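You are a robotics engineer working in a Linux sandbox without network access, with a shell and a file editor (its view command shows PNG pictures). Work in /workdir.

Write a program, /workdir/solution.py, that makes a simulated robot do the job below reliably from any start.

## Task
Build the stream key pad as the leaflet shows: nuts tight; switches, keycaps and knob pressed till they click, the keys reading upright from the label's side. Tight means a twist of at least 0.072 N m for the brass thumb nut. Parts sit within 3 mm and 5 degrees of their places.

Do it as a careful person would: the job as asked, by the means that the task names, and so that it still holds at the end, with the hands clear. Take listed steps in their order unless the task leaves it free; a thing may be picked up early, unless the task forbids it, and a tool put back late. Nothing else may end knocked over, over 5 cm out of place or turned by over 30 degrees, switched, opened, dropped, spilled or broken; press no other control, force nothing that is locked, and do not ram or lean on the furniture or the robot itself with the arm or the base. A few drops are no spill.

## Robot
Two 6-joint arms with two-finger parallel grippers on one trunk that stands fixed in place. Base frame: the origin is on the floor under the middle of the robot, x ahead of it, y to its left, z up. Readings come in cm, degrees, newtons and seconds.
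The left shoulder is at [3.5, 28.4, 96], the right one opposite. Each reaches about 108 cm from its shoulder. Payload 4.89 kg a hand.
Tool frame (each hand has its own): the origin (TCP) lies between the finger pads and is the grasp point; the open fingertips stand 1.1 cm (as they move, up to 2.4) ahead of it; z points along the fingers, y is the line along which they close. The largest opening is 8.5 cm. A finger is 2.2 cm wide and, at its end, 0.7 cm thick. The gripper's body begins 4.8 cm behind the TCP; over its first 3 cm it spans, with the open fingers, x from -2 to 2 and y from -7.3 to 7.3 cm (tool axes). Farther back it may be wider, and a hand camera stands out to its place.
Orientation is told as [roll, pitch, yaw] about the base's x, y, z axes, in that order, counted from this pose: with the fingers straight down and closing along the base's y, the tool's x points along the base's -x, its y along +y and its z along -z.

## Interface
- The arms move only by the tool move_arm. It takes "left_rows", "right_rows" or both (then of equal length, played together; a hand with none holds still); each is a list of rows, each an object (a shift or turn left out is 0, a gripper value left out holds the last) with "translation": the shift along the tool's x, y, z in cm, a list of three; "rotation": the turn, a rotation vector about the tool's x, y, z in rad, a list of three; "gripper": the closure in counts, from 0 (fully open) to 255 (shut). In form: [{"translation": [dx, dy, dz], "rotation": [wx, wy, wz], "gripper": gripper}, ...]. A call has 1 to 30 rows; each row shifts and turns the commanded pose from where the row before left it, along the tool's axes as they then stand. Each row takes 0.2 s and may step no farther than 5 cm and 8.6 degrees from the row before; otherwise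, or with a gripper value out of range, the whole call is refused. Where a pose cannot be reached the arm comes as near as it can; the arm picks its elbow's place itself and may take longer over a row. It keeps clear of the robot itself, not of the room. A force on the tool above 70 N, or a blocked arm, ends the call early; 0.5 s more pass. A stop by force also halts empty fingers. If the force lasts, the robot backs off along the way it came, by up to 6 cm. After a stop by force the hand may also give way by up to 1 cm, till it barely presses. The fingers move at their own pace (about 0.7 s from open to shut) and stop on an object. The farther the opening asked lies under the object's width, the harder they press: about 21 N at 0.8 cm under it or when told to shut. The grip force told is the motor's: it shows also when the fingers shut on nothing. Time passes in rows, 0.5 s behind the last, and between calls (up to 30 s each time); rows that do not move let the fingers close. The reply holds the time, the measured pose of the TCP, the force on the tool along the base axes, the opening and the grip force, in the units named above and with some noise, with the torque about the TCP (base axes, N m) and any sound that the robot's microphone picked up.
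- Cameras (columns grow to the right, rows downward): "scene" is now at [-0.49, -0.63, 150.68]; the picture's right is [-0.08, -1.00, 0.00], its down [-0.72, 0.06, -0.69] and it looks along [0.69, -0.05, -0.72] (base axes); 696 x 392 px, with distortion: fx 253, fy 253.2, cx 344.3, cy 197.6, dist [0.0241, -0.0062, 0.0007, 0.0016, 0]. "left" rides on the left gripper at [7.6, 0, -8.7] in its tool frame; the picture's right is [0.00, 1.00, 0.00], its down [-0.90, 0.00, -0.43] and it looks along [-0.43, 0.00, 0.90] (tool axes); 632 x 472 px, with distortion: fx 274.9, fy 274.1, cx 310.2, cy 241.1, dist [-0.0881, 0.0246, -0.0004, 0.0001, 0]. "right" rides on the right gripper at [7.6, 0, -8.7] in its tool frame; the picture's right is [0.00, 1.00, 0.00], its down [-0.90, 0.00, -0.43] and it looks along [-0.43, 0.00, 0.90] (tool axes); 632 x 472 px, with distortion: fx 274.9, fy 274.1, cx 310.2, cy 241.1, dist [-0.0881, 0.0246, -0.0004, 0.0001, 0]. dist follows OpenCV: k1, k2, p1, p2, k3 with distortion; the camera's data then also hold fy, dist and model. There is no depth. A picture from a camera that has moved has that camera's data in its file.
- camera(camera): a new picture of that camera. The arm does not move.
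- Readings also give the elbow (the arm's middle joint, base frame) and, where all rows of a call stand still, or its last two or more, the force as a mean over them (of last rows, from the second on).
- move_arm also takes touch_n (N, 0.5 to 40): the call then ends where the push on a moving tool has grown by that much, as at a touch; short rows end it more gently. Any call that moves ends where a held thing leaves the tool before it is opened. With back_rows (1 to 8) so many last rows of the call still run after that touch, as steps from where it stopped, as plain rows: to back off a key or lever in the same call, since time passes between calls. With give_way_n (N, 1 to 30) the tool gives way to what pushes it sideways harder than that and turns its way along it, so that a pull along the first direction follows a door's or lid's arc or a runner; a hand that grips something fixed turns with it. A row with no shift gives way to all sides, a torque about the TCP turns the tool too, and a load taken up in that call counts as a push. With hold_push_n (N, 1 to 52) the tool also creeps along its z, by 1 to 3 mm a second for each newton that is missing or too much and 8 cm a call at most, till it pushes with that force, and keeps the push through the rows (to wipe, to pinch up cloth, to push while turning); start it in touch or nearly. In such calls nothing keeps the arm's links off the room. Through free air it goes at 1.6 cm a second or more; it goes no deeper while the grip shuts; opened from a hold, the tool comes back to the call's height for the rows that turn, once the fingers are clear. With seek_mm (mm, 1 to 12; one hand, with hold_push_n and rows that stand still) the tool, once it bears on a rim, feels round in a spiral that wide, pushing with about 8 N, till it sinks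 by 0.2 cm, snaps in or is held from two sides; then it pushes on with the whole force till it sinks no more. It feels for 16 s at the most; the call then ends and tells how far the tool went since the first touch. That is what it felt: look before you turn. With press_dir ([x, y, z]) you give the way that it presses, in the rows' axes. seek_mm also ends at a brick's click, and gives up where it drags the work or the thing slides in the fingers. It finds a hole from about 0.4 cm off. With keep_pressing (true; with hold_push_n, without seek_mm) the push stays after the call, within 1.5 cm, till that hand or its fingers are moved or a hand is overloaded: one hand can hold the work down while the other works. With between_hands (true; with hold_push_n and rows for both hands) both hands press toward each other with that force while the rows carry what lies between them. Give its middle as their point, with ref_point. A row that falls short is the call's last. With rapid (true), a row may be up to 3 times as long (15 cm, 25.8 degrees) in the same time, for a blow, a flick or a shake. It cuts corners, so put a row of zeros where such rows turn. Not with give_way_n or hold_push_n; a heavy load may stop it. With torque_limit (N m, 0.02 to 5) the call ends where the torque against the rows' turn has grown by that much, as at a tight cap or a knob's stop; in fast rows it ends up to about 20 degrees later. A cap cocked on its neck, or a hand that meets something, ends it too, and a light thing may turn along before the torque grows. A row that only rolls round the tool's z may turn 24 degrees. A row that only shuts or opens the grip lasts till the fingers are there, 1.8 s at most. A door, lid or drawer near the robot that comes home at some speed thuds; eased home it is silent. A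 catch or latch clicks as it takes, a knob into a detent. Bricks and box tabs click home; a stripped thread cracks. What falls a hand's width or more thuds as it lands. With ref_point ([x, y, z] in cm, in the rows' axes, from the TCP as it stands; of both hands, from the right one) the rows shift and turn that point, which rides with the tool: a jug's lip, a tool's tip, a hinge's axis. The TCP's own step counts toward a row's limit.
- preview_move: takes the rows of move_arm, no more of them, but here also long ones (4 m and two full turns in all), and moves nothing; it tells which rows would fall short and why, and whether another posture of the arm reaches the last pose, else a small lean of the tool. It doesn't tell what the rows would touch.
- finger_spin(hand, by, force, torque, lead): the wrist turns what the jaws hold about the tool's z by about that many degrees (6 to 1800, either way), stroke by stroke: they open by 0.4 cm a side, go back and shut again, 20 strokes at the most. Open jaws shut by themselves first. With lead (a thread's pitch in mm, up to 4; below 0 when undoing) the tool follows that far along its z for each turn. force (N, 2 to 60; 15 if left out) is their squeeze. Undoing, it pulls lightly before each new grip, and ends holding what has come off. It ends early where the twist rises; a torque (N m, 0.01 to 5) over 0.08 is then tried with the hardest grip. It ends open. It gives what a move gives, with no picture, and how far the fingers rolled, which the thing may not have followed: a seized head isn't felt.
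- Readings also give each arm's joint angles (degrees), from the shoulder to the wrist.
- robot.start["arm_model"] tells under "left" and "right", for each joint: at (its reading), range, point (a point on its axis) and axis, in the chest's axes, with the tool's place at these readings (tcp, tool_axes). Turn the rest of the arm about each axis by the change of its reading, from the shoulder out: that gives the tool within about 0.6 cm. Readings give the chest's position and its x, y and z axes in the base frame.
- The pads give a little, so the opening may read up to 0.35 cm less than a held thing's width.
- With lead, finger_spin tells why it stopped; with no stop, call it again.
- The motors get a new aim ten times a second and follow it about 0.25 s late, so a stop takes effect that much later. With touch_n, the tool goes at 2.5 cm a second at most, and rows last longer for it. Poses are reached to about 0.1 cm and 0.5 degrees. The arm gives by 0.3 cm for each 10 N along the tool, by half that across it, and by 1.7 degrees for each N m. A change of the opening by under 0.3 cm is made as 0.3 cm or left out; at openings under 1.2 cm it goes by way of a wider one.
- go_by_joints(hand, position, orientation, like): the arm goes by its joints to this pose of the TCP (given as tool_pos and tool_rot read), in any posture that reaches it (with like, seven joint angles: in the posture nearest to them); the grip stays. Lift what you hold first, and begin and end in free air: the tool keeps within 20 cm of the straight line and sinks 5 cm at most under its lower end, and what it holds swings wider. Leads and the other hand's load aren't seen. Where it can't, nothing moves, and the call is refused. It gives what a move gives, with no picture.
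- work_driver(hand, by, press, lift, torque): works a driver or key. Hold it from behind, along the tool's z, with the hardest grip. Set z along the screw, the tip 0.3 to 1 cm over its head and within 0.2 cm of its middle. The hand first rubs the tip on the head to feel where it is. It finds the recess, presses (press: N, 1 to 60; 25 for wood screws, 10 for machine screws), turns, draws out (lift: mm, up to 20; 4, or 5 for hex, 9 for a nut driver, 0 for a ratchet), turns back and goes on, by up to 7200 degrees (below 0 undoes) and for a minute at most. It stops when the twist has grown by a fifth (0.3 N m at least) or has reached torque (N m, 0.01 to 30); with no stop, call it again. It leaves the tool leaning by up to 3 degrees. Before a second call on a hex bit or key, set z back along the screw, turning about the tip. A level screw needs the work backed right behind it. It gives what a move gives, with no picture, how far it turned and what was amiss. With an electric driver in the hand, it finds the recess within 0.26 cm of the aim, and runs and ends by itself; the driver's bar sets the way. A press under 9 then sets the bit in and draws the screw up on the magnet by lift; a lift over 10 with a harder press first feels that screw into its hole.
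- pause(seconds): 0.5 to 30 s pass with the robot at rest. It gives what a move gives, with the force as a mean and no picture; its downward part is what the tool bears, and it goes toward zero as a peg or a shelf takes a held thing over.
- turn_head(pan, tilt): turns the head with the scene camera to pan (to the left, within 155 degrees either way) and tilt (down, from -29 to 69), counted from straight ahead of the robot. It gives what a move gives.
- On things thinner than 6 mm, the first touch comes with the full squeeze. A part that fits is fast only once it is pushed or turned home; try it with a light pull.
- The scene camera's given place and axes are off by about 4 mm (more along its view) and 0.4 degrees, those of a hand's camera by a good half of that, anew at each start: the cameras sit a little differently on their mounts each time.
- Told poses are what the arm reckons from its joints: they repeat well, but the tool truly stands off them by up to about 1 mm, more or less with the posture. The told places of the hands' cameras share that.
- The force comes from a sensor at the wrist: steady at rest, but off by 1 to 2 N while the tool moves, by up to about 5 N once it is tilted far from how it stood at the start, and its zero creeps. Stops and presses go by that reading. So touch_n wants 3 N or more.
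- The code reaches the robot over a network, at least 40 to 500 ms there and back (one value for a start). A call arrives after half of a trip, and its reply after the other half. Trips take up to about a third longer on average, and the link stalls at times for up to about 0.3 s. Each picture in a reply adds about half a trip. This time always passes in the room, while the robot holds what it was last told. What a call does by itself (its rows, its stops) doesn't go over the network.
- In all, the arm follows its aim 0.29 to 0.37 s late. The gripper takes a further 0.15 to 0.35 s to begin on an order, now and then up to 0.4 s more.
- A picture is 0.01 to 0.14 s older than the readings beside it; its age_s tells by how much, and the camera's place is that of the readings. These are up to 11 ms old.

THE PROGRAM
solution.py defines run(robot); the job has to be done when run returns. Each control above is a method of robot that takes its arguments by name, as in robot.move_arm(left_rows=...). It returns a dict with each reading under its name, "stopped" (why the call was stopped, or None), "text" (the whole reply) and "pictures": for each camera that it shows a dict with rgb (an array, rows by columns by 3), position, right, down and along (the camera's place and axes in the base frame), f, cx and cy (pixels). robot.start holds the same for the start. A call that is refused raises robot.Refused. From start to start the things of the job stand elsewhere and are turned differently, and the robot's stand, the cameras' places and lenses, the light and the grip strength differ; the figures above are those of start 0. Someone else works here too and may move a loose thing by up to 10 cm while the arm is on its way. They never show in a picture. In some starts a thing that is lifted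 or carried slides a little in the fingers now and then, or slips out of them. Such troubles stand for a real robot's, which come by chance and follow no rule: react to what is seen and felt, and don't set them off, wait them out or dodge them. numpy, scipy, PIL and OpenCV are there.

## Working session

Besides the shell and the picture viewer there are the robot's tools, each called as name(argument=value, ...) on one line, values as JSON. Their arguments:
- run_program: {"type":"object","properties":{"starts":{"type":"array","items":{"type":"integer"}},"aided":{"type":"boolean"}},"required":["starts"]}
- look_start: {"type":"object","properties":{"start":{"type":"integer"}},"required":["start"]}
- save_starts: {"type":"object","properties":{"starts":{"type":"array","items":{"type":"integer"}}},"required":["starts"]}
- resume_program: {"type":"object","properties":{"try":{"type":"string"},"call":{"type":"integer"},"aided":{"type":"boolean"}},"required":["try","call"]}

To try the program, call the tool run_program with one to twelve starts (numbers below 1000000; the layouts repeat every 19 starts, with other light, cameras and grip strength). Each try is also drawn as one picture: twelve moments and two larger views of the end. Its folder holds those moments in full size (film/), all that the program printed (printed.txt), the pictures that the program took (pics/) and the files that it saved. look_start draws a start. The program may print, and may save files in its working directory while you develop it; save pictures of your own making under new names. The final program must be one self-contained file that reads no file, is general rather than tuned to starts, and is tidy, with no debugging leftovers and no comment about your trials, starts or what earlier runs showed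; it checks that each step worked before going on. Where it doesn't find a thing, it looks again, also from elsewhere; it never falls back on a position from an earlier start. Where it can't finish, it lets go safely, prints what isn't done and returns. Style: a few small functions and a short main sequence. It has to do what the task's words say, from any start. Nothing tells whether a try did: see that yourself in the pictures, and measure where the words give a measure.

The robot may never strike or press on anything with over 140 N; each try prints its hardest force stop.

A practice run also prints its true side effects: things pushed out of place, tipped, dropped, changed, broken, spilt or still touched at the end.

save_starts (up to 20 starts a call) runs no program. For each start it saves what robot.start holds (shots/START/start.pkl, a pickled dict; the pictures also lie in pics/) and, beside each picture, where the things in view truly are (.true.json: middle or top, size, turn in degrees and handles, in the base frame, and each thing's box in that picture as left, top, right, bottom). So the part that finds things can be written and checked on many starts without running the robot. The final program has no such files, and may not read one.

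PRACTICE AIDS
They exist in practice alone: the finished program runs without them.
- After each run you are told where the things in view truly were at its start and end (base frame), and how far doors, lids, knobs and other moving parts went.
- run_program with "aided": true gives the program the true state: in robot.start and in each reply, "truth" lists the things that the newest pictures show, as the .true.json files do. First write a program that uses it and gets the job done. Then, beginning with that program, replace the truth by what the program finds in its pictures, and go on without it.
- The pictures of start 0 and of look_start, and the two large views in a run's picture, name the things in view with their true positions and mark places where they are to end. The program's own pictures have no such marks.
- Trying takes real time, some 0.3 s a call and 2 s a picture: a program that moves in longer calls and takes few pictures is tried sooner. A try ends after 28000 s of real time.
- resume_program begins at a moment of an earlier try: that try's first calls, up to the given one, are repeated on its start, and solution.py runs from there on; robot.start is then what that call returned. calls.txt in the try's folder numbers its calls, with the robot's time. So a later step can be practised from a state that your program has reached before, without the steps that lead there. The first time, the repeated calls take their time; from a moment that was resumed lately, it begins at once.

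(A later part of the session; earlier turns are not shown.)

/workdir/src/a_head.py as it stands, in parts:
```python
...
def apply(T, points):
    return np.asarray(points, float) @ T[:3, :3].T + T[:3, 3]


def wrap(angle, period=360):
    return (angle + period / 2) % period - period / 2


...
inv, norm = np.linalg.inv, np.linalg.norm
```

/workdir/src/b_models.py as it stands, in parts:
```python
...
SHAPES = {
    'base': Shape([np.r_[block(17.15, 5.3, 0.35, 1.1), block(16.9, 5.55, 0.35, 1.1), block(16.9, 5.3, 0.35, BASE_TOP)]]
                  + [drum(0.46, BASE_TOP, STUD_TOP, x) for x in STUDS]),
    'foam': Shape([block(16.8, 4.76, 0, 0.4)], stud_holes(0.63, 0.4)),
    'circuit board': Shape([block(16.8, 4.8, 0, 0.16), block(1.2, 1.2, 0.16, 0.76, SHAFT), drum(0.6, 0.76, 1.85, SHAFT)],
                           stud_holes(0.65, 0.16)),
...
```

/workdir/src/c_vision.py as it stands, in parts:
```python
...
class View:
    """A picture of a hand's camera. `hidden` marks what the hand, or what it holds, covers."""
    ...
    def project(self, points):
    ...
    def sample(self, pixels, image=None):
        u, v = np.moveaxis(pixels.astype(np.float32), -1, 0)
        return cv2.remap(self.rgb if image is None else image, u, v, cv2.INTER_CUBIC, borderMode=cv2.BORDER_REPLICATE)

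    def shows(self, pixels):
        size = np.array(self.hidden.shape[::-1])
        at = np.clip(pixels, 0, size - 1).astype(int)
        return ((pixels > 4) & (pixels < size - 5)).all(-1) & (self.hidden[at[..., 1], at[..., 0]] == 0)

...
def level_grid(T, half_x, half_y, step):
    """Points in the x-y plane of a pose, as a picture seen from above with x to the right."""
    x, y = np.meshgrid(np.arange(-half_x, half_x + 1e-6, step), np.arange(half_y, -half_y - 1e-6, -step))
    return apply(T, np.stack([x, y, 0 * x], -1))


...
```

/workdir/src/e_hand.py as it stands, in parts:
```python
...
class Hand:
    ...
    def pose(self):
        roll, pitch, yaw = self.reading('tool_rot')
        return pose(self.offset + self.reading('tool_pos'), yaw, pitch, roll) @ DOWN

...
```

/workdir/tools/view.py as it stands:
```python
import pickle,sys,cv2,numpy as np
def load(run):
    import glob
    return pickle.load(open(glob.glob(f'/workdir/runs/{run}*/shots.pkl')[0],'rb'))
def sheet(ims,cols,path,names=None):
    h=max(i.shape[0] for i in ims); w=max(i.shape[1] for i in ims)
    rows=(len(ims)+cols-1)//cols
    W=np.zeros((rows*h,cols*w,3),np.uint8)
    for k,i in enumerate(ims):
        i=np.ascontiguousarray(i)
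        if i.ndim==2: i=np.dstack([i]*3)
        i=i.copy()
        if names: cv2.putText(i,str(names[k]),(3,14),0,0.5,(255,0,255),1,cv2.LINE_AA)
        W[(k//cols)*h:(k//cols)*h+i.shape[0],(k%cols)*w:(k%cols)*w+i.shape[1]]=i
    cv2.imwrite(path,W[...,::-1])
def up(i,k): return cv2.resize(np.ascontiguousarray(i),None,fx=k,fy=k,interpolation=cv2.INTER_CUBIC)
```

run_program(starts=[21,23,27,29,30,31,32,34,35,36], aided=true)

```text
start 21: the program ran to its end; ended at 219 s after 140 calls; force stops 0; side effects: none; picture: runs/010_start21/film.png
truly, at the start (base frame, cm): stream pad base middle [78.1, 4.5, 74.2], turned -101.0 degrees; pink foam sheet middle [84.5, 29.5, 73.7], turned -90.0 degrees; green circuit board middle [76.5, 29.5, 74.4], turned -90.0 degrees; silver switch plate middle [68.5, 29.5, 73.7], turned -90.0 degrees; brass thumb nut middle [90.7, 8.2, 72.9], turned 2.0 degrees; brass thumb nut middle [85.4, -6.7, 73.3], turned -111.0 degrees; red pad switch middle [58.7, 0.3, 72.7], turned -90.0 degrees; red pad keycap middle [70.1, -8.8, 73.2], turned 115.0 degrees; blue pad switch middle [62.7, -6.7, 73.5], turned 137.0 degrees; blue pad keycap middle [66.1, 8.2, 73.2], turned -177.0 degrees; yellow pad switch middle [66.7, -14.5, 73.5], turned -125.0 degrees; yellow pad keycap middle [68.6, 11.9, 73.2], turned 100.0 degrees; black volume knob middle [94.1, -4.7, 72.8], turned 48.0 degrees; key pad kit board middle [75.0, 9.0, 72.7], turned -90.0 degrees; orange t-shirt middle [95.8, 56.8, 74.8], its own corners (two of the hem, then the upper outer ends) [[84.8, 61.5, 72.2], [96.2, 51.1, 72.1], [94.1, 53.0, 73.7], [92.0, 64.9, 72.1]], the middle of its top edge [102.6, 54.6, 72.6], 21% lying open
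truly, at the end (base frame, cm): stream pad base middle [78.1, 4.5, 74.2], turned -101.0 degrees; pink foam sheet middle [84.5, 29.5, 73.7], turned -90.0 degrees; green circuit board middle [76.5, 29.5, 74.4], turned -90.0 degrees; silver switch plate middle [68.5, 29.5, 73.7], turned -90.0 degrees; brass thumb nut middle [90.7, 8.2, 72.9], turned 2.0 degrees; red pad switch middle [58.7, 0.3, 72.7], turned -90.0 degrees; red pad keycap middle [75.1, -6.9, 73.2], turned 116.0 degrees; blue pad switch middle [62.7, -6.7, 73.5], turned 137.0 degrees; blue pad keycap middle [66.1, 8.2, 73.2], turned -177.0 degrees; yellow pad switch middle [66.7, -14.5, 73.5], turned -125.0 degrees; yellow pad keycap middle [68.6, 11.9, 73.2], turned 100.0 degrees; black volume knob middle [94.1, -4.7, 72.8], turned 48.0 degrees

start 23: the program ran to its end; ended at 255 s after 140 calls; force stops 0; side effects: none; picture: runs/010_start23/film.png
truly, at the start (base frame, cm): stream pad base middle [79.3, -14.6, 74.2], turned 0.0 degrees; pink foam sheet middle [89.5, 9.5, 73.7], turned -90.0 degrees; green circuit board middle [81.4, 18.3, 74.0], turned 76.0 degrees; silver switch plate middle [73.5, 9.5, 73.7], turned -90.0 degrees; brass thumb nut middle [100.6, -33.6, 72.6], turned -175.0 degrees; brass thumb nut middle [88.9, -42.5, 72.6], turned 69.0 degrees; red pad switch middle [72.6, -21.6, 73.5], turned -44.0 degrees; red pad keycap middle [63.5, -12.7, 72.5], turned -124.0 degrees; blue pad switch middle [67.6, -20.7, 73.5], turned 38.0 degrees; blue pad keycap middle [63.8, -18.1, 72.8], turned 123.0 degrees; yellow pad switch middle [78.8, -35.8, 73.5], turned 165.0 degrees; yellow pad keycap middle [84.4, -40.2, 73.2], turned -157.0 degrees; black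 volume knob middle [96.0, -17.0, 73.2], turned 11.0 degrees; key pad kit board middle [80.0, -11.0, 72.7], turned -90.0 degrees
truly, at the end (base frame, cm): stream pad base middle [79.3, -14.6, 74.2], turned 0.0 degrees; pink foam sheet middle [89.5, 9.5, 73.7], turned -90.0 degrees; green circuit board middle [81.4, 18.3, 74.0], turned 76.0 degrees; silver switch plate middle [73.5, 9.5, 73.7], turned -90.0 degrees; brass thumb nut middle [88.9, -42.5, 72.6], turned 69.0 degrees; red pad switch middle [72.6, -21.6, 73.5], turned -44.0 degrees; red pad keycap middle [63.5, -12.7, 72.5], turned -124.0 degrees; blue pad switch middle [67.6, -20.7, 73.5], turned 38.0 degrees; blue pad keycap middle [63.8, -18.1, 72.8], turned 123.0 degrees; yellow pad switch middle [78.8, -35.8, 73.5], turned 165.0 degrees; yellow pad keycap middle [84.4, -40.2, 73.2], turned -157.0 degrees; black volume knob middle [96.0, -17.0, 73.2], turned 11.0 degrees

start 27: the program ran to its end; ended at 201 s after 140 calls; force stops 0; side effects: none; picture: runs/010_start27/film.png
truly, at the start (base frame, cm): stream pad base middle [72.4, 7.6, 74.2], turned -155.0 degrees; pink foam sheet middle [86.2, 23.4, 73.7], turned -91.0 degrees; green circuit board middle [78.2, 23.5, 74.4], turned -91.0 degrees; silver switch plate middle [70.2, 23.6, 73.7], turned -91.0 degrees; brass thumb nut middle [81.9, -23.5, 73.3], turned -178.0 degrees; brass thumb nut middle [86.3, -12.2, 73.3], turned 116.0 degrees; red pad switch middle [72.9, -17.3, 73.5], turned 112.0 degrees; red pad keycap middle [78.8, -11.6, 73.2], turned 57.0 degrees; blue pad switch middle [68.7, -31.2, 72.8], turned 65.0 degrees; blue pad keycap middle [76.7, -27.5, 72.9], turned 88.0 degrees; yellow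 pad switch middle [61.7, -7.2, 73.5], turned 59.0 degrees; yellow pad keycap middle [66.9, -7.1, 73.2], turned 141.0 degrees; black volume knob middle [91.0, -19.0, 73.5], turned 158.0 degrees; key pad kit board middle [76.4, 3.0, 72.7], turned -91.0 degrees
truly, at the end (base frame, cm): stream pad base middle [72.4, 7.6, 74.2], turned -155.0 degrees; pink foam sheet middle [86.2, 23.4, 73.7], turned -91.0 degrees; green circuit board middle [78.2, 23.5, 74.4], turned -91.0 degrees; silver switch plate middle [70.2, 23.6, 73.7], turned -91.0 degrees; brass thumb nut middle [81.9, -23.5, 73.3], turned -178.0 degrees; brass thumb nut middle [86.3, -12.2, 73.3], turned 116.0 degrees; red pad switch middle [72.9, -17.3, 73.5], turned 112.0 degrees; red pad keycap middle [78.8, -11.6, 73.2], turned 57.0 degrees; blue pad switch middle [68.7, -31.2, 72.8], turned 65.0 degrees; blue pad keycap middle [76.7, -27.5, 72.9], turned 88.0 degrees; yellow pad switch middle [61.7, -7.2, 73.5], turned 59.0 degrees; yellow pad keycap middle [66.9, -7.1, 73.2], turned 141.0 degrees; black volume knob middle [91.0, -19.0, 73.5], turned 158.0 degrees

start 29: the program ran to its end; ended at 247 s after 146 calls; force stops 0; side effects: none; picture: runs/010_start29/film.png
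truly, at the start (base frame, cm): stream pad base middle [92.0, 10.0, 74.1], turned 178.0 degrees; pink foam sheet middle [89.5, 29.5, 73.7], turned -90.0 degrees; green circuit board middle [81.5, 29.5, 74.4], turned -90.0 degrees; silver switch plate middle [73.5, 29.5, 73.7], turned -90.0 degrees; brass thumb nut middle [95.7, 17.8, 72.9], turned 25.0 degrees; brass thumb nut middle [85.4, -16.1, 73.3], turned 48.0 degrees; red pad switch middle [69.0, -5.6, 73.5], turned -149.0 degrees; red pad keycap middle [72.6, 6.0, 73.2], turned 122.0 degrees; blue pad switch middle [65.2, 2.4, 73.5], turned 124.0 degrees; blue pad keycap middle [74.0, 1.0, 73.2], turned -133.0 degrees; yellow pad switch middle [68.0, -17.3, 73.5], turned 116.0 degrees; yellow pad keycap middle [63.7, 21.0, 72.5], turned 21.0 degrees; black volume knob middle [104.1, -18.6, 72.8], turned -92.0 degrees; folded purple t-shirt middle [102.0, -38.2, 75.1], turned -89.0 degrees; folded purple t-shirt middle [101.4, -37.6, 73.0], turned -91.0 degrees; key pad kit board middle [80.0, 9.0, 72.7], turned -90.0 degrees
truly, at the end (base frame, cm): stream pad base middle [92.0, 10.0, 74.1], turned 178.0 degrees; pink foam sheet middle [89.5, 29.5, 73.7], turned -90.0 degrees; green circuit board middle [81.5, 29.5, 74.4], turned -90.0 degrees; silver switch plate middle [73.5, 29.5, 73.7], turned -90.0 degrees; brass thumb nut middle [95.7, 17.8, 72.9], turned 25.0 degrees; brass thumb nut middle [85.4, -16.1, 73.3], turned 48.0 degrees; red pad switch middle [69.0, -5.6, 73.5], turned -149.0 degrees; red pad keycap middle [72.6, 6.0, 73.2], turned 122.0 degrees; blue pad switch middle [69.0, -1.6, 73.5], turned 127.0 degrees; blue pad keycap middle [74.0, 1.0, 73.2], turned -133.0 degrees; yellow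 pad switch middle [68.0, -17.3, 73.5], turned 116.0 degrees; yellow pad keycap middle [63.7, 21.0, 72.5], turned 21.0 degrees; black volume knob middle [104.1, -18.6, 72.8], turned -92.0 degrees

start 30: the program ran to its end; ended at 205 s after 140 calls; force stops 0; side effects: none; picture: runs/010_start30/film.png
truly, at the start (base frame, cm): stream pad base middle [88.2, -14.1, 74.2], turned 136.0 degrees; pink foam sheet middle [93.3, 10.9, 73.7], turned -91.0 degrees; green circuit board middle [87.5, 9.8, 74.4], turned 94.0 degrees; silver switch plate middle [77.3, 11.2, 73.7], turned -91.0 degrees; brass thumb nut middle [101.4, -9.7, 72.6], turned -112.0 degrees; brass thumb nut middle [93.9, -25.6, 73.3], turned 92.0 degrees; red pad switch middle [83.2, -40.9, 72.7], turned 85.0 degrees; red pad keycap middle [86.2, -27.9, 73.2], turned 16.0 degrees; blue pad switch middle [76.6, -23.8, 73.5], turned -10.0 degrees; blue pad keycap middle [74.1, -32.8, 73.2], turned 22.0 degrees; yellow pad switch middle [82.0, -27.1, 73.5], turned -19.0 degrees; yellow pad keycap middle [82.4, -31.0, 73.2], turned 19.0 degrees; black volume knob middle [95.6, -33.8, 73.5], turned -54.0 degrees; key pad kit board middle [83.5, -9.4, 72.7], turned -91.0 degrees
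truly, at the end (base frame, cm): stream pad base middle [88.2, -14.1, 74.2], turned 136.0 degrees; pink foam sheet middle [93.3, 10.9, 73.7], turned -91.0 degrees; green circuit board middle [87.5, 9.8, 74.4], turned 94.0 degrees; silver switch plate middle [77.3, 11.2, 73.7], turned -91.0 degrees; brass thumb nut middle [101.4, -9.7, 72.6], turned -112.0 degrees; red pad switch middle [83.2, -40.9, 72.7], turned 85.0 degrees; blue pad switch middle [76.6, -23.8, 73.5], turned -10.0 degrees; black volume knob middle [95.6, -33.8, 73.5], turned -54.0 degrees

start 31: the program ran to its end; ended at 266 s after 140 calls; force stops 0; side effects: none; picture: runs/010_start31/film.png
truly, at the start (base frame, cm): stream pad base middle [79.7, -5.6, 74.2], turned 71.0 degrees; pink foam sheet middle [88.4, 13.6, 73.7], turned -88.0 degrees; green circuit board middle [80.5, 13.3, 74.4], turned -88.0 degrees; silver switch plate middle [72.5, 13.0, 73.7], turned -88.0 degrees; brass thumb nut middle [92.6, -12.2, 73.3], turned -53.0 degrees; red pad switch middle [72.0, -18.7, 73.5], turned -23.0 degrees; red pad keycap middle [69.6, -13.2, 73.2], turned -73.0 degrees; blue pad switch middle [68.2, -24.4, 73.5], turned -78.0 degrees; blue pad keycap middle [69.0, -1.1, 73.2], turned 139.0 degrees; yellow pad switch middle [69.1, -34.4, 73.5], turned -106.0 degrees; yellow pad keycap middle [63.7, -6.4, 72.8], turned 164.0 degrees; black volume knob middle [95.3, -23.9, 73.5], turned -178.0 degrees; key pad kit board middle [79.7, -7.2, 72.7], turned -88.0 degrees
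truly, at the end (base frame, cm): stream pad base middle [79.7, -5.6, 74.2], turned 71.0 degrees; pink foam sheet middle [88.4, 13.6, 73.7], turned -88.0 degrees; green circuit board middle [80.5, 13.3, 74.4], turned -88.0 degrees; silver switch plate middle [72.5, 13.0, 73.7], turned -88.0 degrees; brass thumb nut middle [100.2, -5.3, 72.6], turned 106.0 degrees; brass thumb nut middle [92.6, -12.2, 73.3], turned -53.0 degrees; red pad switch middle [72.0, -18.7, 73.5], turned -23.0 degrees; red pad keycap middle [69.6, -13.2, 73.2], turned -73.0 degrees; blue pad switch middle [68.2, -24.4, 73.5], turned -78.0 degrees; blue pad keycap middle [69.0, -1.1, 73.2], turned 139.0 degrees; yellow pad switch middle [69.1, -34.4, 73.5], turned -106.0 degrees; yellow pad keycap middle [63.7, -6.4, 72.8], turned 164.0 degrees; black volume knob middle [95.3, -23.9, 73.5], turned -178.0 degrees

start 32: the program ran to its end; ended at 211 s after 140 calls; force stops 0; side effects: none; picture: runs/010_start32/film.png
truly, at the start (base frame, cm): stream pad base middle [85.4, -7.5, 74.2], turned 43.0 degrees; pink foam sheet middle [84.1, 15.4, 73.7], turned -88.0 degrees; green circuit board middle [76.1, 15.1, 74.4], turned -88.0 degrees; silver switch plate middle [68.1, 14.9, 73.7], turned -88.0 degrees; brass thumb nut middle [81.9, -37.2, 72.6], turned 171.0 degrees; brass thumb nut middle [91.7, -32.9, 72.9], turned 33.0 degrees; red pad switch middle [69.2, -35.4, 73.5], turned 125.0 degrees; red pad keycap middle [69.1, -7.4, 73.2], turned -165.0 degrees; blue pad switch middle [74.8, -29.4, 73.5], turned -78.0 degrees; blue pad keycap middle [65.6, -10.9, 73.2], turned -23.0 degrees; yellow pad switch middle [66.5, -18.7, 73.5], turned -130.0 degrees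; yellow pad keycap middle [69.1, -23.2, 73.2], turned -106.0 degrees; black volume knob middle [82.0, -23.4, 73.5], turned 59.0 degrees; key pad kit board middle [75.2, -5.4, 72.7], turned -88.0 degrees
truly, at the end (base frame, cm): stream pad base middle [85.4, -7.5, 74.2], turned 43.0 degrees; pink foam sheet middle [84.1, 15.4, 73.7], turned -88.0 degrees; green circuit board middle [76.1, 15.1, 74.4], turned -88.0 degrees; silver switch plate middle [68.1, 14.9, 73.7], turned -88.0 degrees; brass thumb nut middle [81.9, -37.2, 72.6], turned 171.0 degrees; brass thumb nut middle [91.7, -32.9, 72.9], turned 33.0 degrees; red pad keycap middle [69.1, -7.4, 73.2], turned -165.0 degrees; blue pad keycap middle [65.6, -10.9, 73.2], turned -23.0 degrees; yellow pad switch middle [66.5, -18.7, 73.5], turned -130.0 degrees; yellow pad keycap middle [69.1, -23.2, 73.2], turned -106.0 degrees; black volume knob middle [82.0, -23.4, 73.5], turned 59.0 degrees

start 34: the program ran to its end; ended at 219 s after 140 calls; force stops 0; side effects: none; picture: runs/010_start34/film.png
truly, at the start (base frame, cm): stream pad base middle [78.1, 5.6, 74.2], turned 157.0 degrees; pink foam sheet middle [85.0, 24.2, 73.7], turned -91.0 degrees; green circuit board middle [77.0, 24.3, 74.4], turned -91.0 degrees; silver switch plate middle [69.0, 24.4, 73.7], turned -91.0 degrees; brass thumb nut middle [84.6, -20.0, 73.3], turned -70.0 degrees; brass thumb nut middle [89.4, -17.7, 73.3], turned 7.0 degrees; red pad switch middle [57.5, -18.2, 72.7], turned -98.0 degrees; red pad keycap middle [61.3, -13.5, 73.2], turned 123.0 degrees; blue pad switch middle [65.5, -8.2, 73.5], turned 1.0 degrees; blue pad keycap middle [76.2, -26.1, 73.2], turned 5.0 degrees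; yellow pad switch middle [67.9, -25.8, 73.5], turned 173.0 degrees; yellow pad keycap middle [60.4, -6.4, 73.2], turned -34.0 degrees; black volume knob middle [89.7, -13.0, 73.5], turned 120.0 degrees; key pad kit board middle [75.2, 3.8, 72.7], turned -91.0 degrees
truly, at the end (base frame, cm): stream pad base middle [78.1, 5.6, 74.2], turned 157.0 degrees; pink foam sheet middle [85.0, 24.2, 73.7], turned -91.0 degrees; green circuit board middle [77.0, 24.3, 74.4], turned -91.0 degrees; silver switch plate middle [69.0, 24.4, 73.7], turned -91.0 degrees; brass thumb nut middle [84.6, -20.0, 73.3], turned -70.0 degrees; brass thumb nut middle [89.4, -17.7, 73.3], turned 7.0 degrees; red pad switch middle [57.5, -18.2, 72.7], turned -98.0 degrees; red pad keycap middle [61.3, -13.5, 73.2], turned 123.0 degrees; blue pad switch middle [65.5, -8.2, 73.5], turned 1.0 degrees; blue pad keycap middle [76.2, -26.1, 73.2], turned 5.0 degrees; yellow pad switch middle [67.9, -25.8, 73.5], turned 173.0 degrees; yellow pad keycap middle [60.4, -6.4, 73.2], turned -34.0 degrees; black volume knob middle [89.7, -13.0, 73.5], turned 120.0 degrees

start 35: the program ran to its end; ended at 203 s after 140 calls; force stops 0; side effects: none; picture: runs/010_start35/film.png
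truly, at the start (base frame, cm): stream pad base middle [77.1, 0.3, 74.2], turned 117.0 degrees; pink foam sheet middle [89.5, 19.5, 73.7], turned -90.0 degrees; green circuit board middle [83.3, 20.5, 74.4], turned 93.0 degrees; silver switch plate middle [73.5, 19.5, 73.7], turned -90.0 degrees; brass thumb nut middle [92.5, -23.4, 73.3], turned -153.0 degrees; brass thumb nut middle [93.4, -7.7, 73.3], turned -126.0 degrees; red pad switch middle [67.3, -6.4, 73.5], turned 14.0 degrees; red pad keycap middle [84.7, -21.3, 73.2], turned 178.0 degrees; blue pad switch middle [69.9, -32.5, 72.8], turned -102.0 degrees; blue pad keycap middle [65.6, -13.1, 73.2], turned -90.0 degrees; yellow pad switch middle [65.2, -23.6, 73.5], turned 170.0 degrees; yellow pad keycap middle [69.7, -23.4, 73.2], turned -77.0 degrees; black volume knob middle [93.0, -12.1, 73.5], turned 42.0 degrees; key pad kit board middle [80.0, -1.0, 72.7], turned -90.0 degrees
truly, at the end (base frame, cm): stream pad base middle [77.1, 0.3, 74.2], turned 117.0 degrees; pink foam sheet middle [89.5, 19.5, 73.7], turned -90.0 degrees; green circuit board middle [83.3, 20.5, 74.4], turned 93.0 degrees; silver switch plate middle [73.5, 19.5, 73.7], turned -90.0 degrees; brass thumb nut middle [92.5, -23.4, 73.3], turned -153.0 degrees; red pad switch middle [67.3, -6.4, 73.5], turned 14.0 degrees; red pad keycap middle [84.7, -21.3, 73.2], turned 178.0 degrees; blue pad switch middle [69.9, -32.5, 72.8], turned -102.0 degrees; blue pad keycap middle [65.6, -13.1, 73.2], turned -90.0 degrees; yellow pad switch middle [65.2, -23.6, 73.5], turned 170.0 degrees; yellow pad keycap middle [69.7, -23.4, 73.2], turned -77.0 degrees; black volume knob middle [93.0, -12.1, 73.5], turned 42.0 degrees

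start 36: the program ran to its end; ended at 219 s after 140 calls; force stops 0; side effects: none; picture: runs/010_start36/film.png
truly, at the start (base frame, cm): stream pad base middle [86.0, 9.4, 74.2], turned 96.0 degrees; pink foam sheet middle [89.2, 28.0, 73.7], turned -90.0 degrees; green circuit board middle [81.2, 28.0, 74.4], turned -90.0 degrees; silver switch plate middle [73.2, 28.0, 73.7], turned -90.0 degrees; brass thumb nut middle [96.3, 12.3, 72.6], turned -74.0 degrees; brass thumb nut middle [94.8, -23.3, 72.8], turned -108.0 degrees; red pad switch middle [66.5, -12.3, 73.5], turned 96.0 degrees; red pad keycap middle [84.4, -16.3, 73.2], turned 101.0 degrees; blue pad switch middle [78.5, -9.1, 73.5], turned 97.0 degrees; blue pad keycap middle [72.6, -2.0, 73.2], turned -52.0 degrees; yellow pad switch middle [69.9, -20.3, 73.5], turned -111.0 degrees; yellow pad keycap middle [72.4, 7.2, 73.2], turned 7.0 degrees; black volume knob middle [97.9, -10.0, 72.8], turned 164.0 degrees; key pad kit board middle [79.8, 7.5, 72.7], turned -90.0 degrees
truly, at the end (base frame, cm): stream pad base middle [86.0, 9.4, 74.2], turned 96.0 degrees; pink foam sheet middle [89.2, 28.0, 73.7], turned -90.0 degrees; green circuit board middle [81.2, 28.0, 74.4], turned -90.0 degrees; silver switch plate middle [73.2, 28.0, 73.7], turned -90.0 degrees; brass thumb nut middle [96.3, 12.3, 72.6], turned -74.0 degrees; red pad switch middle [66.5, -12.3, 73.5], turned 96.0 degrees; red pad keycap middle [84.4, -16.3, 73.2], turned 101.0 degrees; blue pad switch middle [78.5, -9.1, 73.5], turned 97.0 degrees; blue pad keycap middle [72.6, -2.0, 73.2], turned -52.0 degrees; yellow pad switch middle [69.9, -20.3, 73.5], turned -111.0 degrees; yellow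 pad keycap middle [72.4, 7.2, 73.2], turned 7.0 degrees; black volume knob middle [97.9, -10.0, 72.8], turned 164.0 degrees
```

```bash
cd /workdir; for d in runs/010_*; do echo $d $(grep -E '^(left|right|real)' $d/log.txt); done; du -sh runs; df -h . | tail -1; cat > scratch/t9.py <<'E'
exec(open('/workdir/tools/dev.py').read())
ims=[];names=[]
for d in sorted(glob.glob('runs/010_*')):
    s=[s for s in load(d[5:]) if s.get('tag')=='leaflet'][0]
    ims.append(cv2.imdecode(np.frombuffer(s['png'],np.uint8),1)[::-1,::-1][60:400,110:520]); names.append(d[-2:])
sheet(ims,4,'scratch/a.png',names)
E
python3 scratch/t9.py
```

```text
runs/010_start21 left [-0.1, 0.23, -0.87, -0.11, 0.07, 0.08] right [0.02, -0.1, 0.09, 0.08, 0.19, -0.29] real 407
runs/010_start23 left [-0.05, 0.23, -0.12, 0.13, -0.03, 0.09] right [-0.04, 0.15, 0.27, -0.36, 0.34, -0.57] real 418
runs/010_start27 left [-0.11, 0.13, 0.38, 0.01, 0.27, -0.18] right [0.03, -0.04, -0.1, -0.12, 0.2, -0.07] real 358
runs/010_start29 left [-0.06, -0.06, -0.29, 0.05, 0.37, -0.12] right [-0.15, -0.09, -0.21, -0.05, 0.27, -0.27] real 449
runs/010_start30 left [0.08, 0.36, 0.12, 0.02, 0.26, -0.14] right [-0.15, 0.02, -0.22, -0.24, 0.37, -0.62] real 377
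runs/010_start31 left [0.18, -0.07, -0.14, -0.01, 0.46, -0.02] right [0.15, -0.07, 0.17, 0.03, -0.52, 0.44] real 451
runs/010_start32 left [-0.13, 0.01, -0.17, -0.04, -0.1, 0.31] right [0.22, 0.08, 0.15, -0.12, 0.04, -0.17] real 407
runs/010_start34 left [0.32, -0.07, 0.03, -0.23, -0.11, 0.68] right [0.13, 0.08, -0.12, -0.02, 0.11, 0.01] real 409
runs/010_start35 left [0.06, 0.03, -0.03, -0.16, 0.36, 0.03] right [-0.34, 0.32, 0.11, -0.02, -0.05, 0.58] real 382
runs/010_start36 left [-0.12, -0.02, 0.6, 0.19, -0.18, 0.21] right [-0.05, 0.02, -0.03, 0.2, 0.44, -0.47] real 403
779M	runs
/dev/vda        252G  2.2G   79G   3% /
```

View /workdir/scratch/a.png

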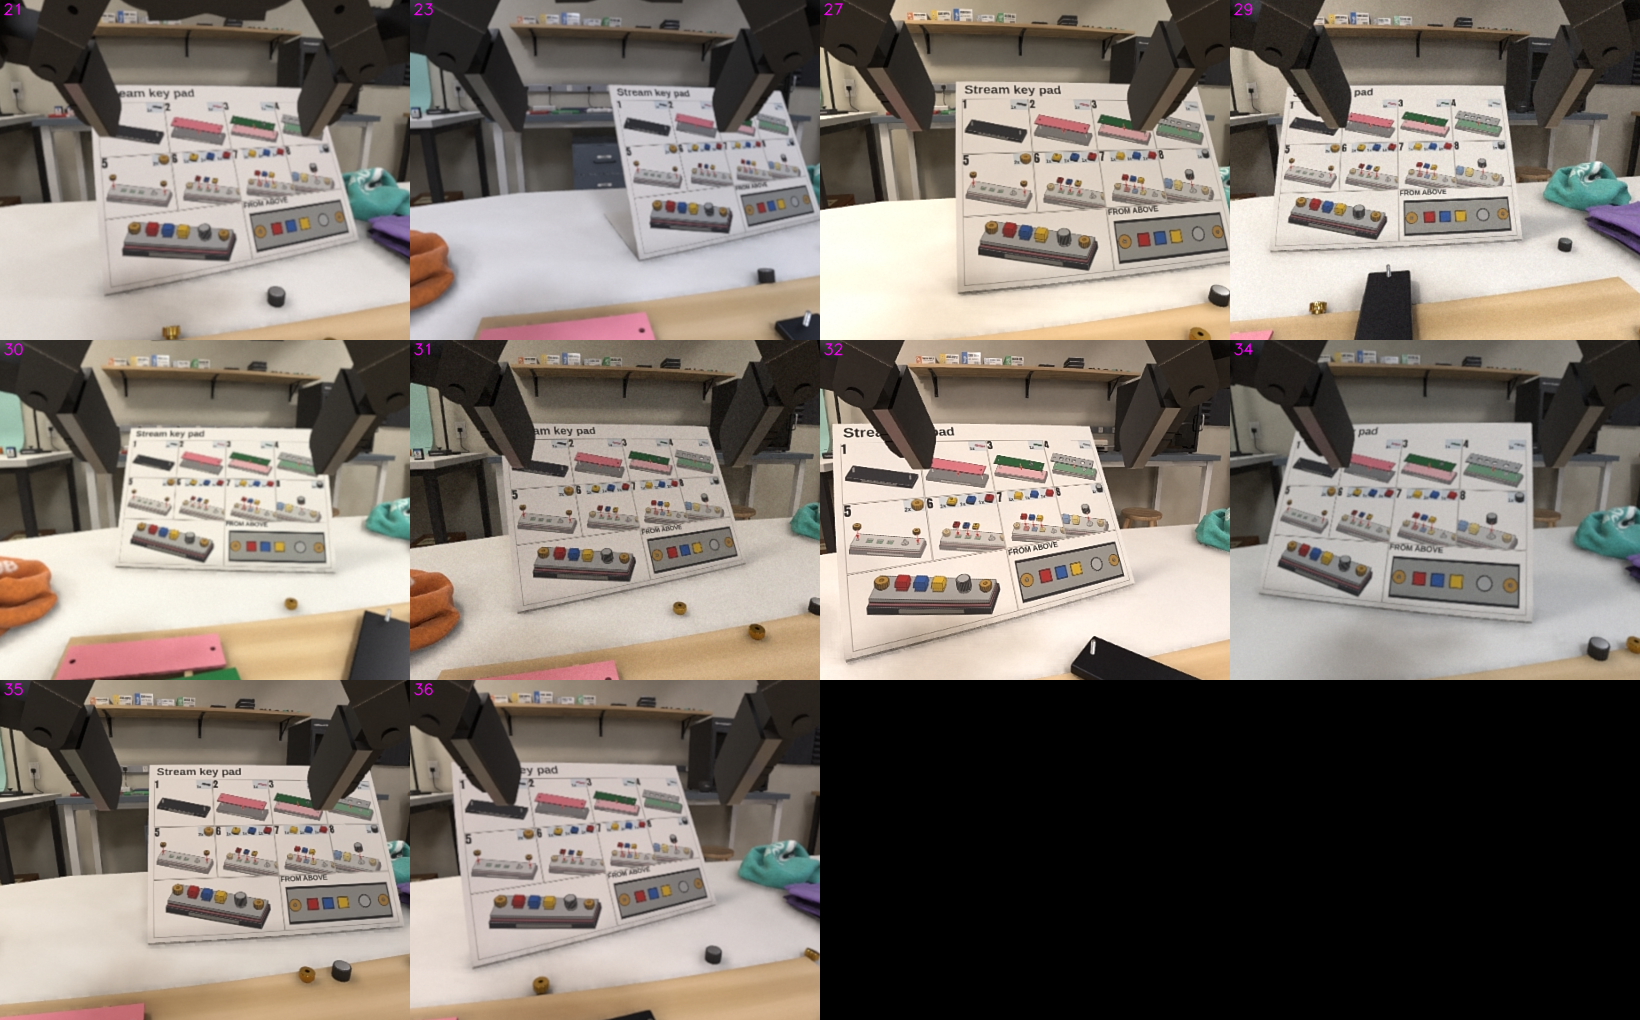

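```bash
cd /workdir && cat >> tools/dev.py <<'E'
def tagged(run, want=None):
    out={}
    for s in load(run):
        if 'tag' not in s or (want and not want(s['tag'])): continue
        p=dict(s['pic']); p['rgb']=cv2.imdecode(np.frombuffer(s['png'],np.uint8),1)
        v=View(p,s['opening'],s['err']); v.info=s; v.pic=p; v.fits=[]; out.setdefault(s['tag'],[]).append(v)
    return out
RUNS=[d.split('/')[-1] for d in sorted(glob.glob('/workdir/runs/010_*'))]
def things(vs):
    out={}
    for v in vs:
        for t in v.pic['truth'] or []:
            if 'size' in t: out[(t['name'],tuple(t['centre']))]=t
    return list(out.values())
E
cat > scratch/t10.py <<'E'
exec(open('/workdir/tools/dev.py').read())
grid=level_grid(pose((80,-4,73.3)),32,46,0.2)
ims=[]
for r in RUNS:
    vs=tagged(r,lambda t:t=='over')['over']; st=[]
    for v in vs:
        px=v.project(grid); c=v.sample(px); c[~(v.shows(px)&(norm(grid-v.pose[:3,3],axis=2)<52))]=np.nan; st.append(c)
    import warnings; warnings.simplefilter('ignore')
    m=np.nan_to_num(np.nanmedian(st,0)); ims.append(m.clip(0,255).astype(np.uint8))
sheet(ims,5,'scratch/a.png',[r[-2:] for r in RUNS])
E
python3 scratch/t10.py
```

```text
(no output)
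```

View /workdir/scratch/a.png

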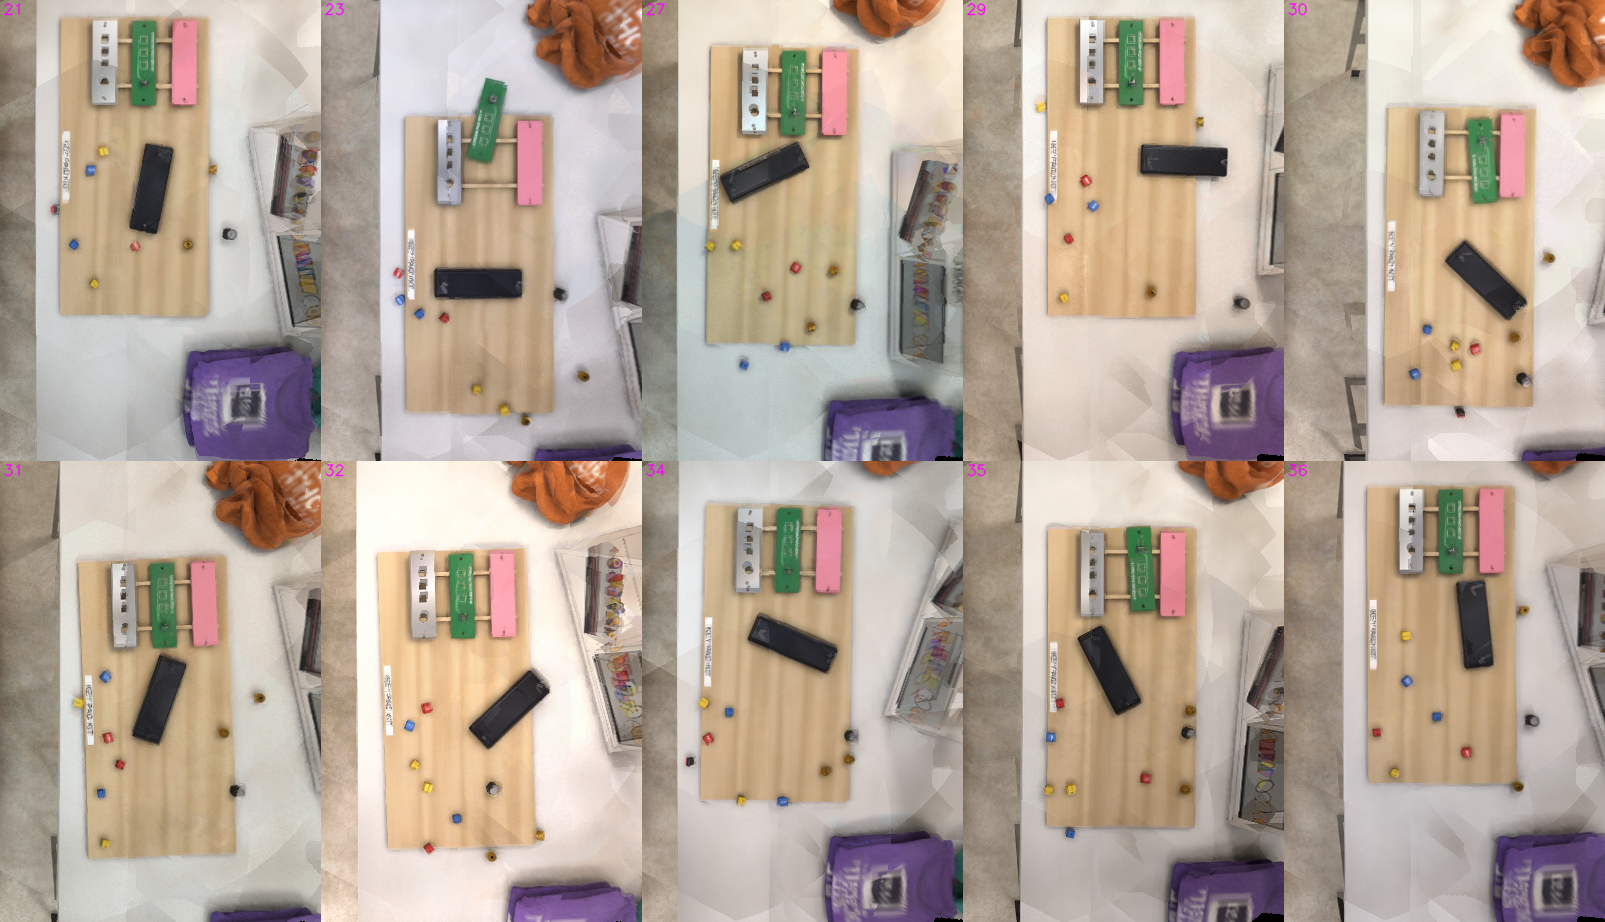

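```bash
cd /workdir && cat > scratch/t11.py <<'E'
exec(open('/workdir/tools/dev.py').read())
import pickle
# cache close views of small parts with truth
small=lambda t:any(w in t for w in ('nut','knob','keycap','pad switch'))
ims=[];names=[]
for r in RUNS:
    for tag,vs in tagged(r,small).items():
        name=tag if 'nut' not in tag else 'brass thumb nut'
        aim=np.mean([v.tool[:3,3]+v.tool[:3,2]*(73.3-v.tool[2,3])/v.tool[2,2] for v in vs],0)
        ts=[t for t in things(vs) if t['name']==name]
        if not ts: print(r,tag,'no truth'); continue
        t=min(ts,key=lambda t:norm(np.array(t['centre'])-aim))
        if t['tilt']>3 or ('nut' in tag and len(ims)<20) or ('knob' in tag and r[-1] in '27'):
            row=[]
            for v in vs:
                c=v.project(t['centre']).round().astype(int); row.append(up(v.rgb.astype(np.uint8)[c[1]-28:c[1]+28,c[0]-28:c[0]+28][::-1,::-1],2))
            ims.append(np.hstack(row)); names.append(f"{r[-2:]} {t['tilt']}")
sheet(ims,4,'scratch/a.png',names)
E
python3 scratch/t11.py
```

```text
(no output)
```

View /workdir/scratch/a.png

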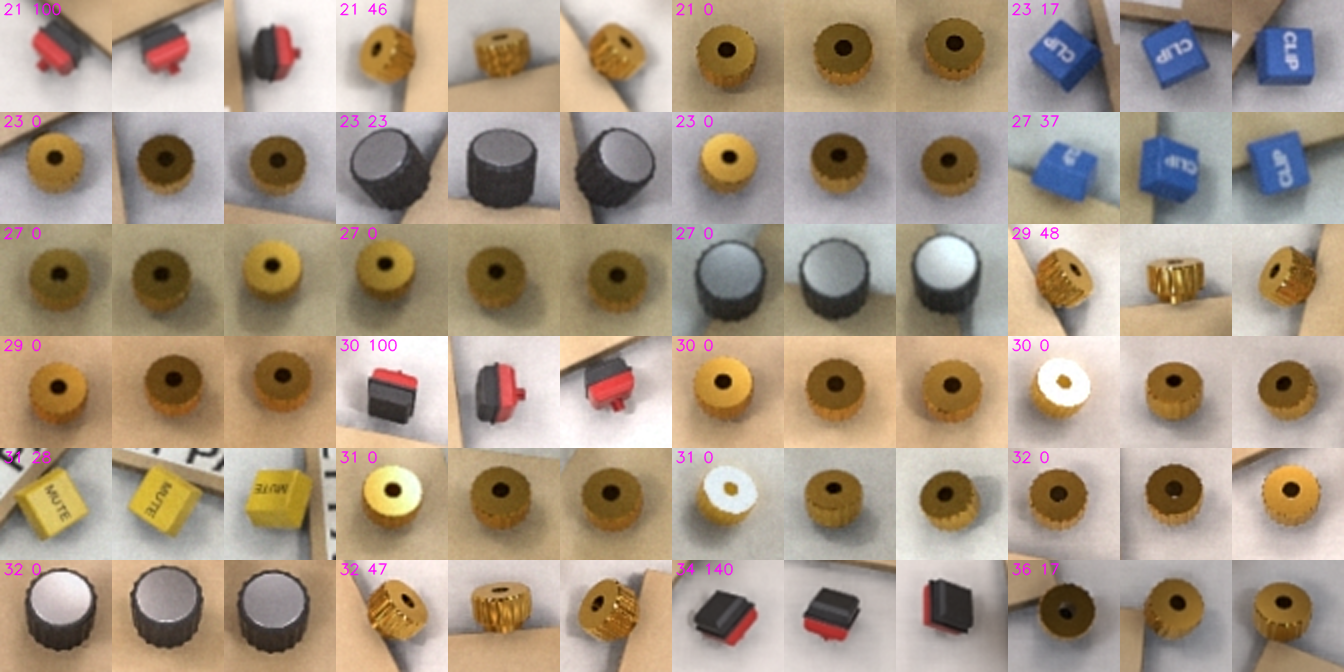

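```bash
cd /workdir && cat > scratch/t12.py <<'E'
exec(open('/workdir/tools/dev.py').read())
import pickle
KIND={'nut':'nut','knob':'knob','keycap':'keycap','pad switch':'switch','foam':'foam','circuit':'circuit board','switch plate':'plate','base':'base'}
def kind(n): return [v for k,v in KIND.items() if k in n][0] if any(k in n for k in KIND) else None
data={}
for r in RUNS:
    T=tagged(r); wood={}
    for side in ('left','right'):
        c=[]
        for v in T['cal']:
            if v.info['side']==side:
                px=v.project(level_grid(pose((73,0,72.7)),7,12,0.3)); c.append(v.sample(px)[v.shows(px)])
        wood[side]=np.median(np.concatenate(c),0)
    print(r,wood['left'],wood['right'])
    for tag,vs in T.items():
        if tag in('cal','leaflet'): continue
        for v in vs:
            rgb=v.rgb/wood[v.info['side']]
            tr=[t for t in v.pic['truth'] if 'size' in t]
            occ=v.hidden.copy()
            for t in tr:
                k=kind(t['name'])
                if not k: continue
                P=pose((*t['centre'][:2],t['foot_top_z'][0]),t['yaw']); m=np.zeros_like(occ)
                hull=cv2.convexHull(v.project(apply(P,SHAPES[k].solids[0])).round().astype(np.int32)); cv2.fillConvexPoly(m,hull,1)
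                occ|=cv2.dilate(m,np.ones((9,9)))
                if t['tilt']>1 or norm(v.pose[:3,3]-t['centre'])>45: continue
                m=cv2.erode(m,np.ones((5,5)))&(v.hidden==0)
                name=t['name'].split()[0] if k in('switch','keycap') else k
                c=rgb[m>0]; data.setdefault(name,[]).append(c[np.random.permutation(len(c))[:40]])
            b=[t for t in tr if 'kit' in t['name']]
            if b:
                D=pose(b[0]['centre'],b[0]['yaw'])
                for name,pts in (('wood',level_grid(D@pose((0,1.5,0)),29,13,0.7)),('table',level_grid(D@pose((5,18,-.7)),15,1.5,0.3))):
                    px=v.project(pts).reshape(-1,2); px=px[v.shows(px)].astype(int); px=px[occ[px[:,1],px[:,0]]==0]
                    c=rgb[px[:,1],px[:,0]]; data.setdefault(name,[]).append(c[np.random.permutation(len(c))[:60]])
data={k:np.concatenate(v) for k,v in data.items()}; pickle.dump(data,open('scratch/col.pkl','wb'))
E
python3 scratch/t12.py; cat > scratch/t13.py <<'E'
exec(open('/workdir/tools/dev.py').read())
import pickle
data=pickle.load(open('scratch/col.pkl','rb'))
W=np.median(data['table'],0); print('table/wood',W)
for k,c in data.items():
    c=np.maximum(c/W,0).astype(np.float32); h=cv2.cvtColor(c[None],cv2.COLOR_RGB2HSV)[0]
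    if k in('red','foam'): h[:,0]=wrap(h[:,0])
    print(f'{k:14s}',len(c),*[n+str(np.percentile(h[:,i],[1,5,25,50,75,95,99]).round(2 if i else 0).tolist() if 0 else n+str([round(float(x),2 if i else None) for x in np.percentile(h[:,i],[1,5,25,50,75,95,99])])) for i,n in enumerate('HSV')])
E
sed -i 's/\*\[n+str(np.percentile.*$/*[n+str([round(float(x),2) if i else int(x) for x in np.percentile(h[:,i],[1,5,25,50,75,95,99])]) for i,n in enumerate("HSV")])/' scratch/t13.py; python3 scratch/t13.py
```

```text
010_start21 [197.681 167.831 131.643] [177.436 155.667 122.633]
010_start23 [186.636 163.811 136.893] [186.515 160.305 132.233]
010_start27 [189.243 158.    116.521] [165.047 150.402 117.479]
010_start29 [207.483 177.725 137.784] [212.787 171.92  130.188]
010_start30 [227.332 200.078 157.03 ] [228.226 195.231 157.   ]
010_start31 [169.359 143.027 108.602] [187.928 165.467 130.231]
010_start32 [216.734 178.487 134.271] [222.061 181.716 141.344]
010_start34 [192.52  168.628 135.015] [186.793 156.388 121.927]
010_start35 [168.056 140.863 107.582] [161.79  134.534 101.911]
010_start36 [191.685 160.049 124.225] [187.178 158.237 124.675]
table/wood [1.125 1.287 1.611]
base           13669 H[13, 26, 215, 228, 242, 278, 333] S[0.02, 0.05, 0.09, 0.13, 0.19, 0.35, 0.45] V[0.1, 0.12, 0.16, 0.21, 0.32, 0.54, 0.72]
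circuit board  8152 H[49, 112, 131, 135, 138, 144, 165] S[0.05, 0.15, 0.3, 0.43, 0.53, 0.61, 0.64] V[0.21, 0.39, 0.5, 0.56, 0.64, 0.81, 0.98]
plate          7891 H[5, 19, 40, 218, 229, 321, 354] S[0.0, 0.01, 0.03, 0.05, 0.1, 0.31, 0.43] V[0.16, 0.34, 0.66, 0.8, 1.01, 1.26, 1.37]
red            14286 H[-8, -3, 0, 1, 4, 10, 26] S[0.16, 0.27, 0.56, 0.66, 0.72, 0.77, 0.82] V[0.34, 0.44, 0.6, 0.75, 0.87, 1.02, 1.19]
blue           13943 H[30, 217, 219, 219, 221, 224, 242] S[0.1, 0.24, 0.5, 0.59, 0.64, 0.7, 0.75] V[0.25, 0.36, 0.55, 0.72, 0.85, 1.01, 1.16]
yellow         13759 H[33, 39, 43, 45, 47, 49, 53] S[0.31, 0.47, 0.66, 0.72, 0.77, 0.83, 0.91] V[0.25, 0.5, 0.7, 0.86, 0.99, 1.1, 1.18]
wood           28020 H[30, 32, 33, 34, 35, 37, 39] S[0.21, 0.24, 0.28, 0.3, 0.33, 0.37, 0.41] V[0.47, 0.67, 0.82, 0.9, 0.96, 1.05, 1.12]
table          22022 H[4, 15, 33, 101, 222, 329, 354] S[0.0, 0.0, 0.01, 0.02, 0.03, 0.08, 0.13] V[0.69, 0.81, 0.94, 1.01, 1.08, 1.17, 1.26]
foam           7960 H[-24, -17, -14, -13, -10, -5, 5] S[0.24, 0.29, 0.35, 0.38, 0.39, 0.43, 0.49] V[0.44, 0.72, 0.96, 1.04, 1.11, 1.21, 1.3]
nut            11137 H[15, 31, 35, 37, 39, 51, 200] S[0.03, 0.17, 0.65, 0.71, 0.78, 0.98, 1.0] V[0.09, 0.22, 0.45, 0.56, 0.71, 1.14, 1.31]
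knob           6149 H[3, 13, 29, 188, 241, 341, 356] S[0.0, 0.01, 0.03, 0.05, 0.16, 0.34, 0.49] V[0.12, 0.14, 0.2, 0.32, 0.66, 1.09, 1.29]
```

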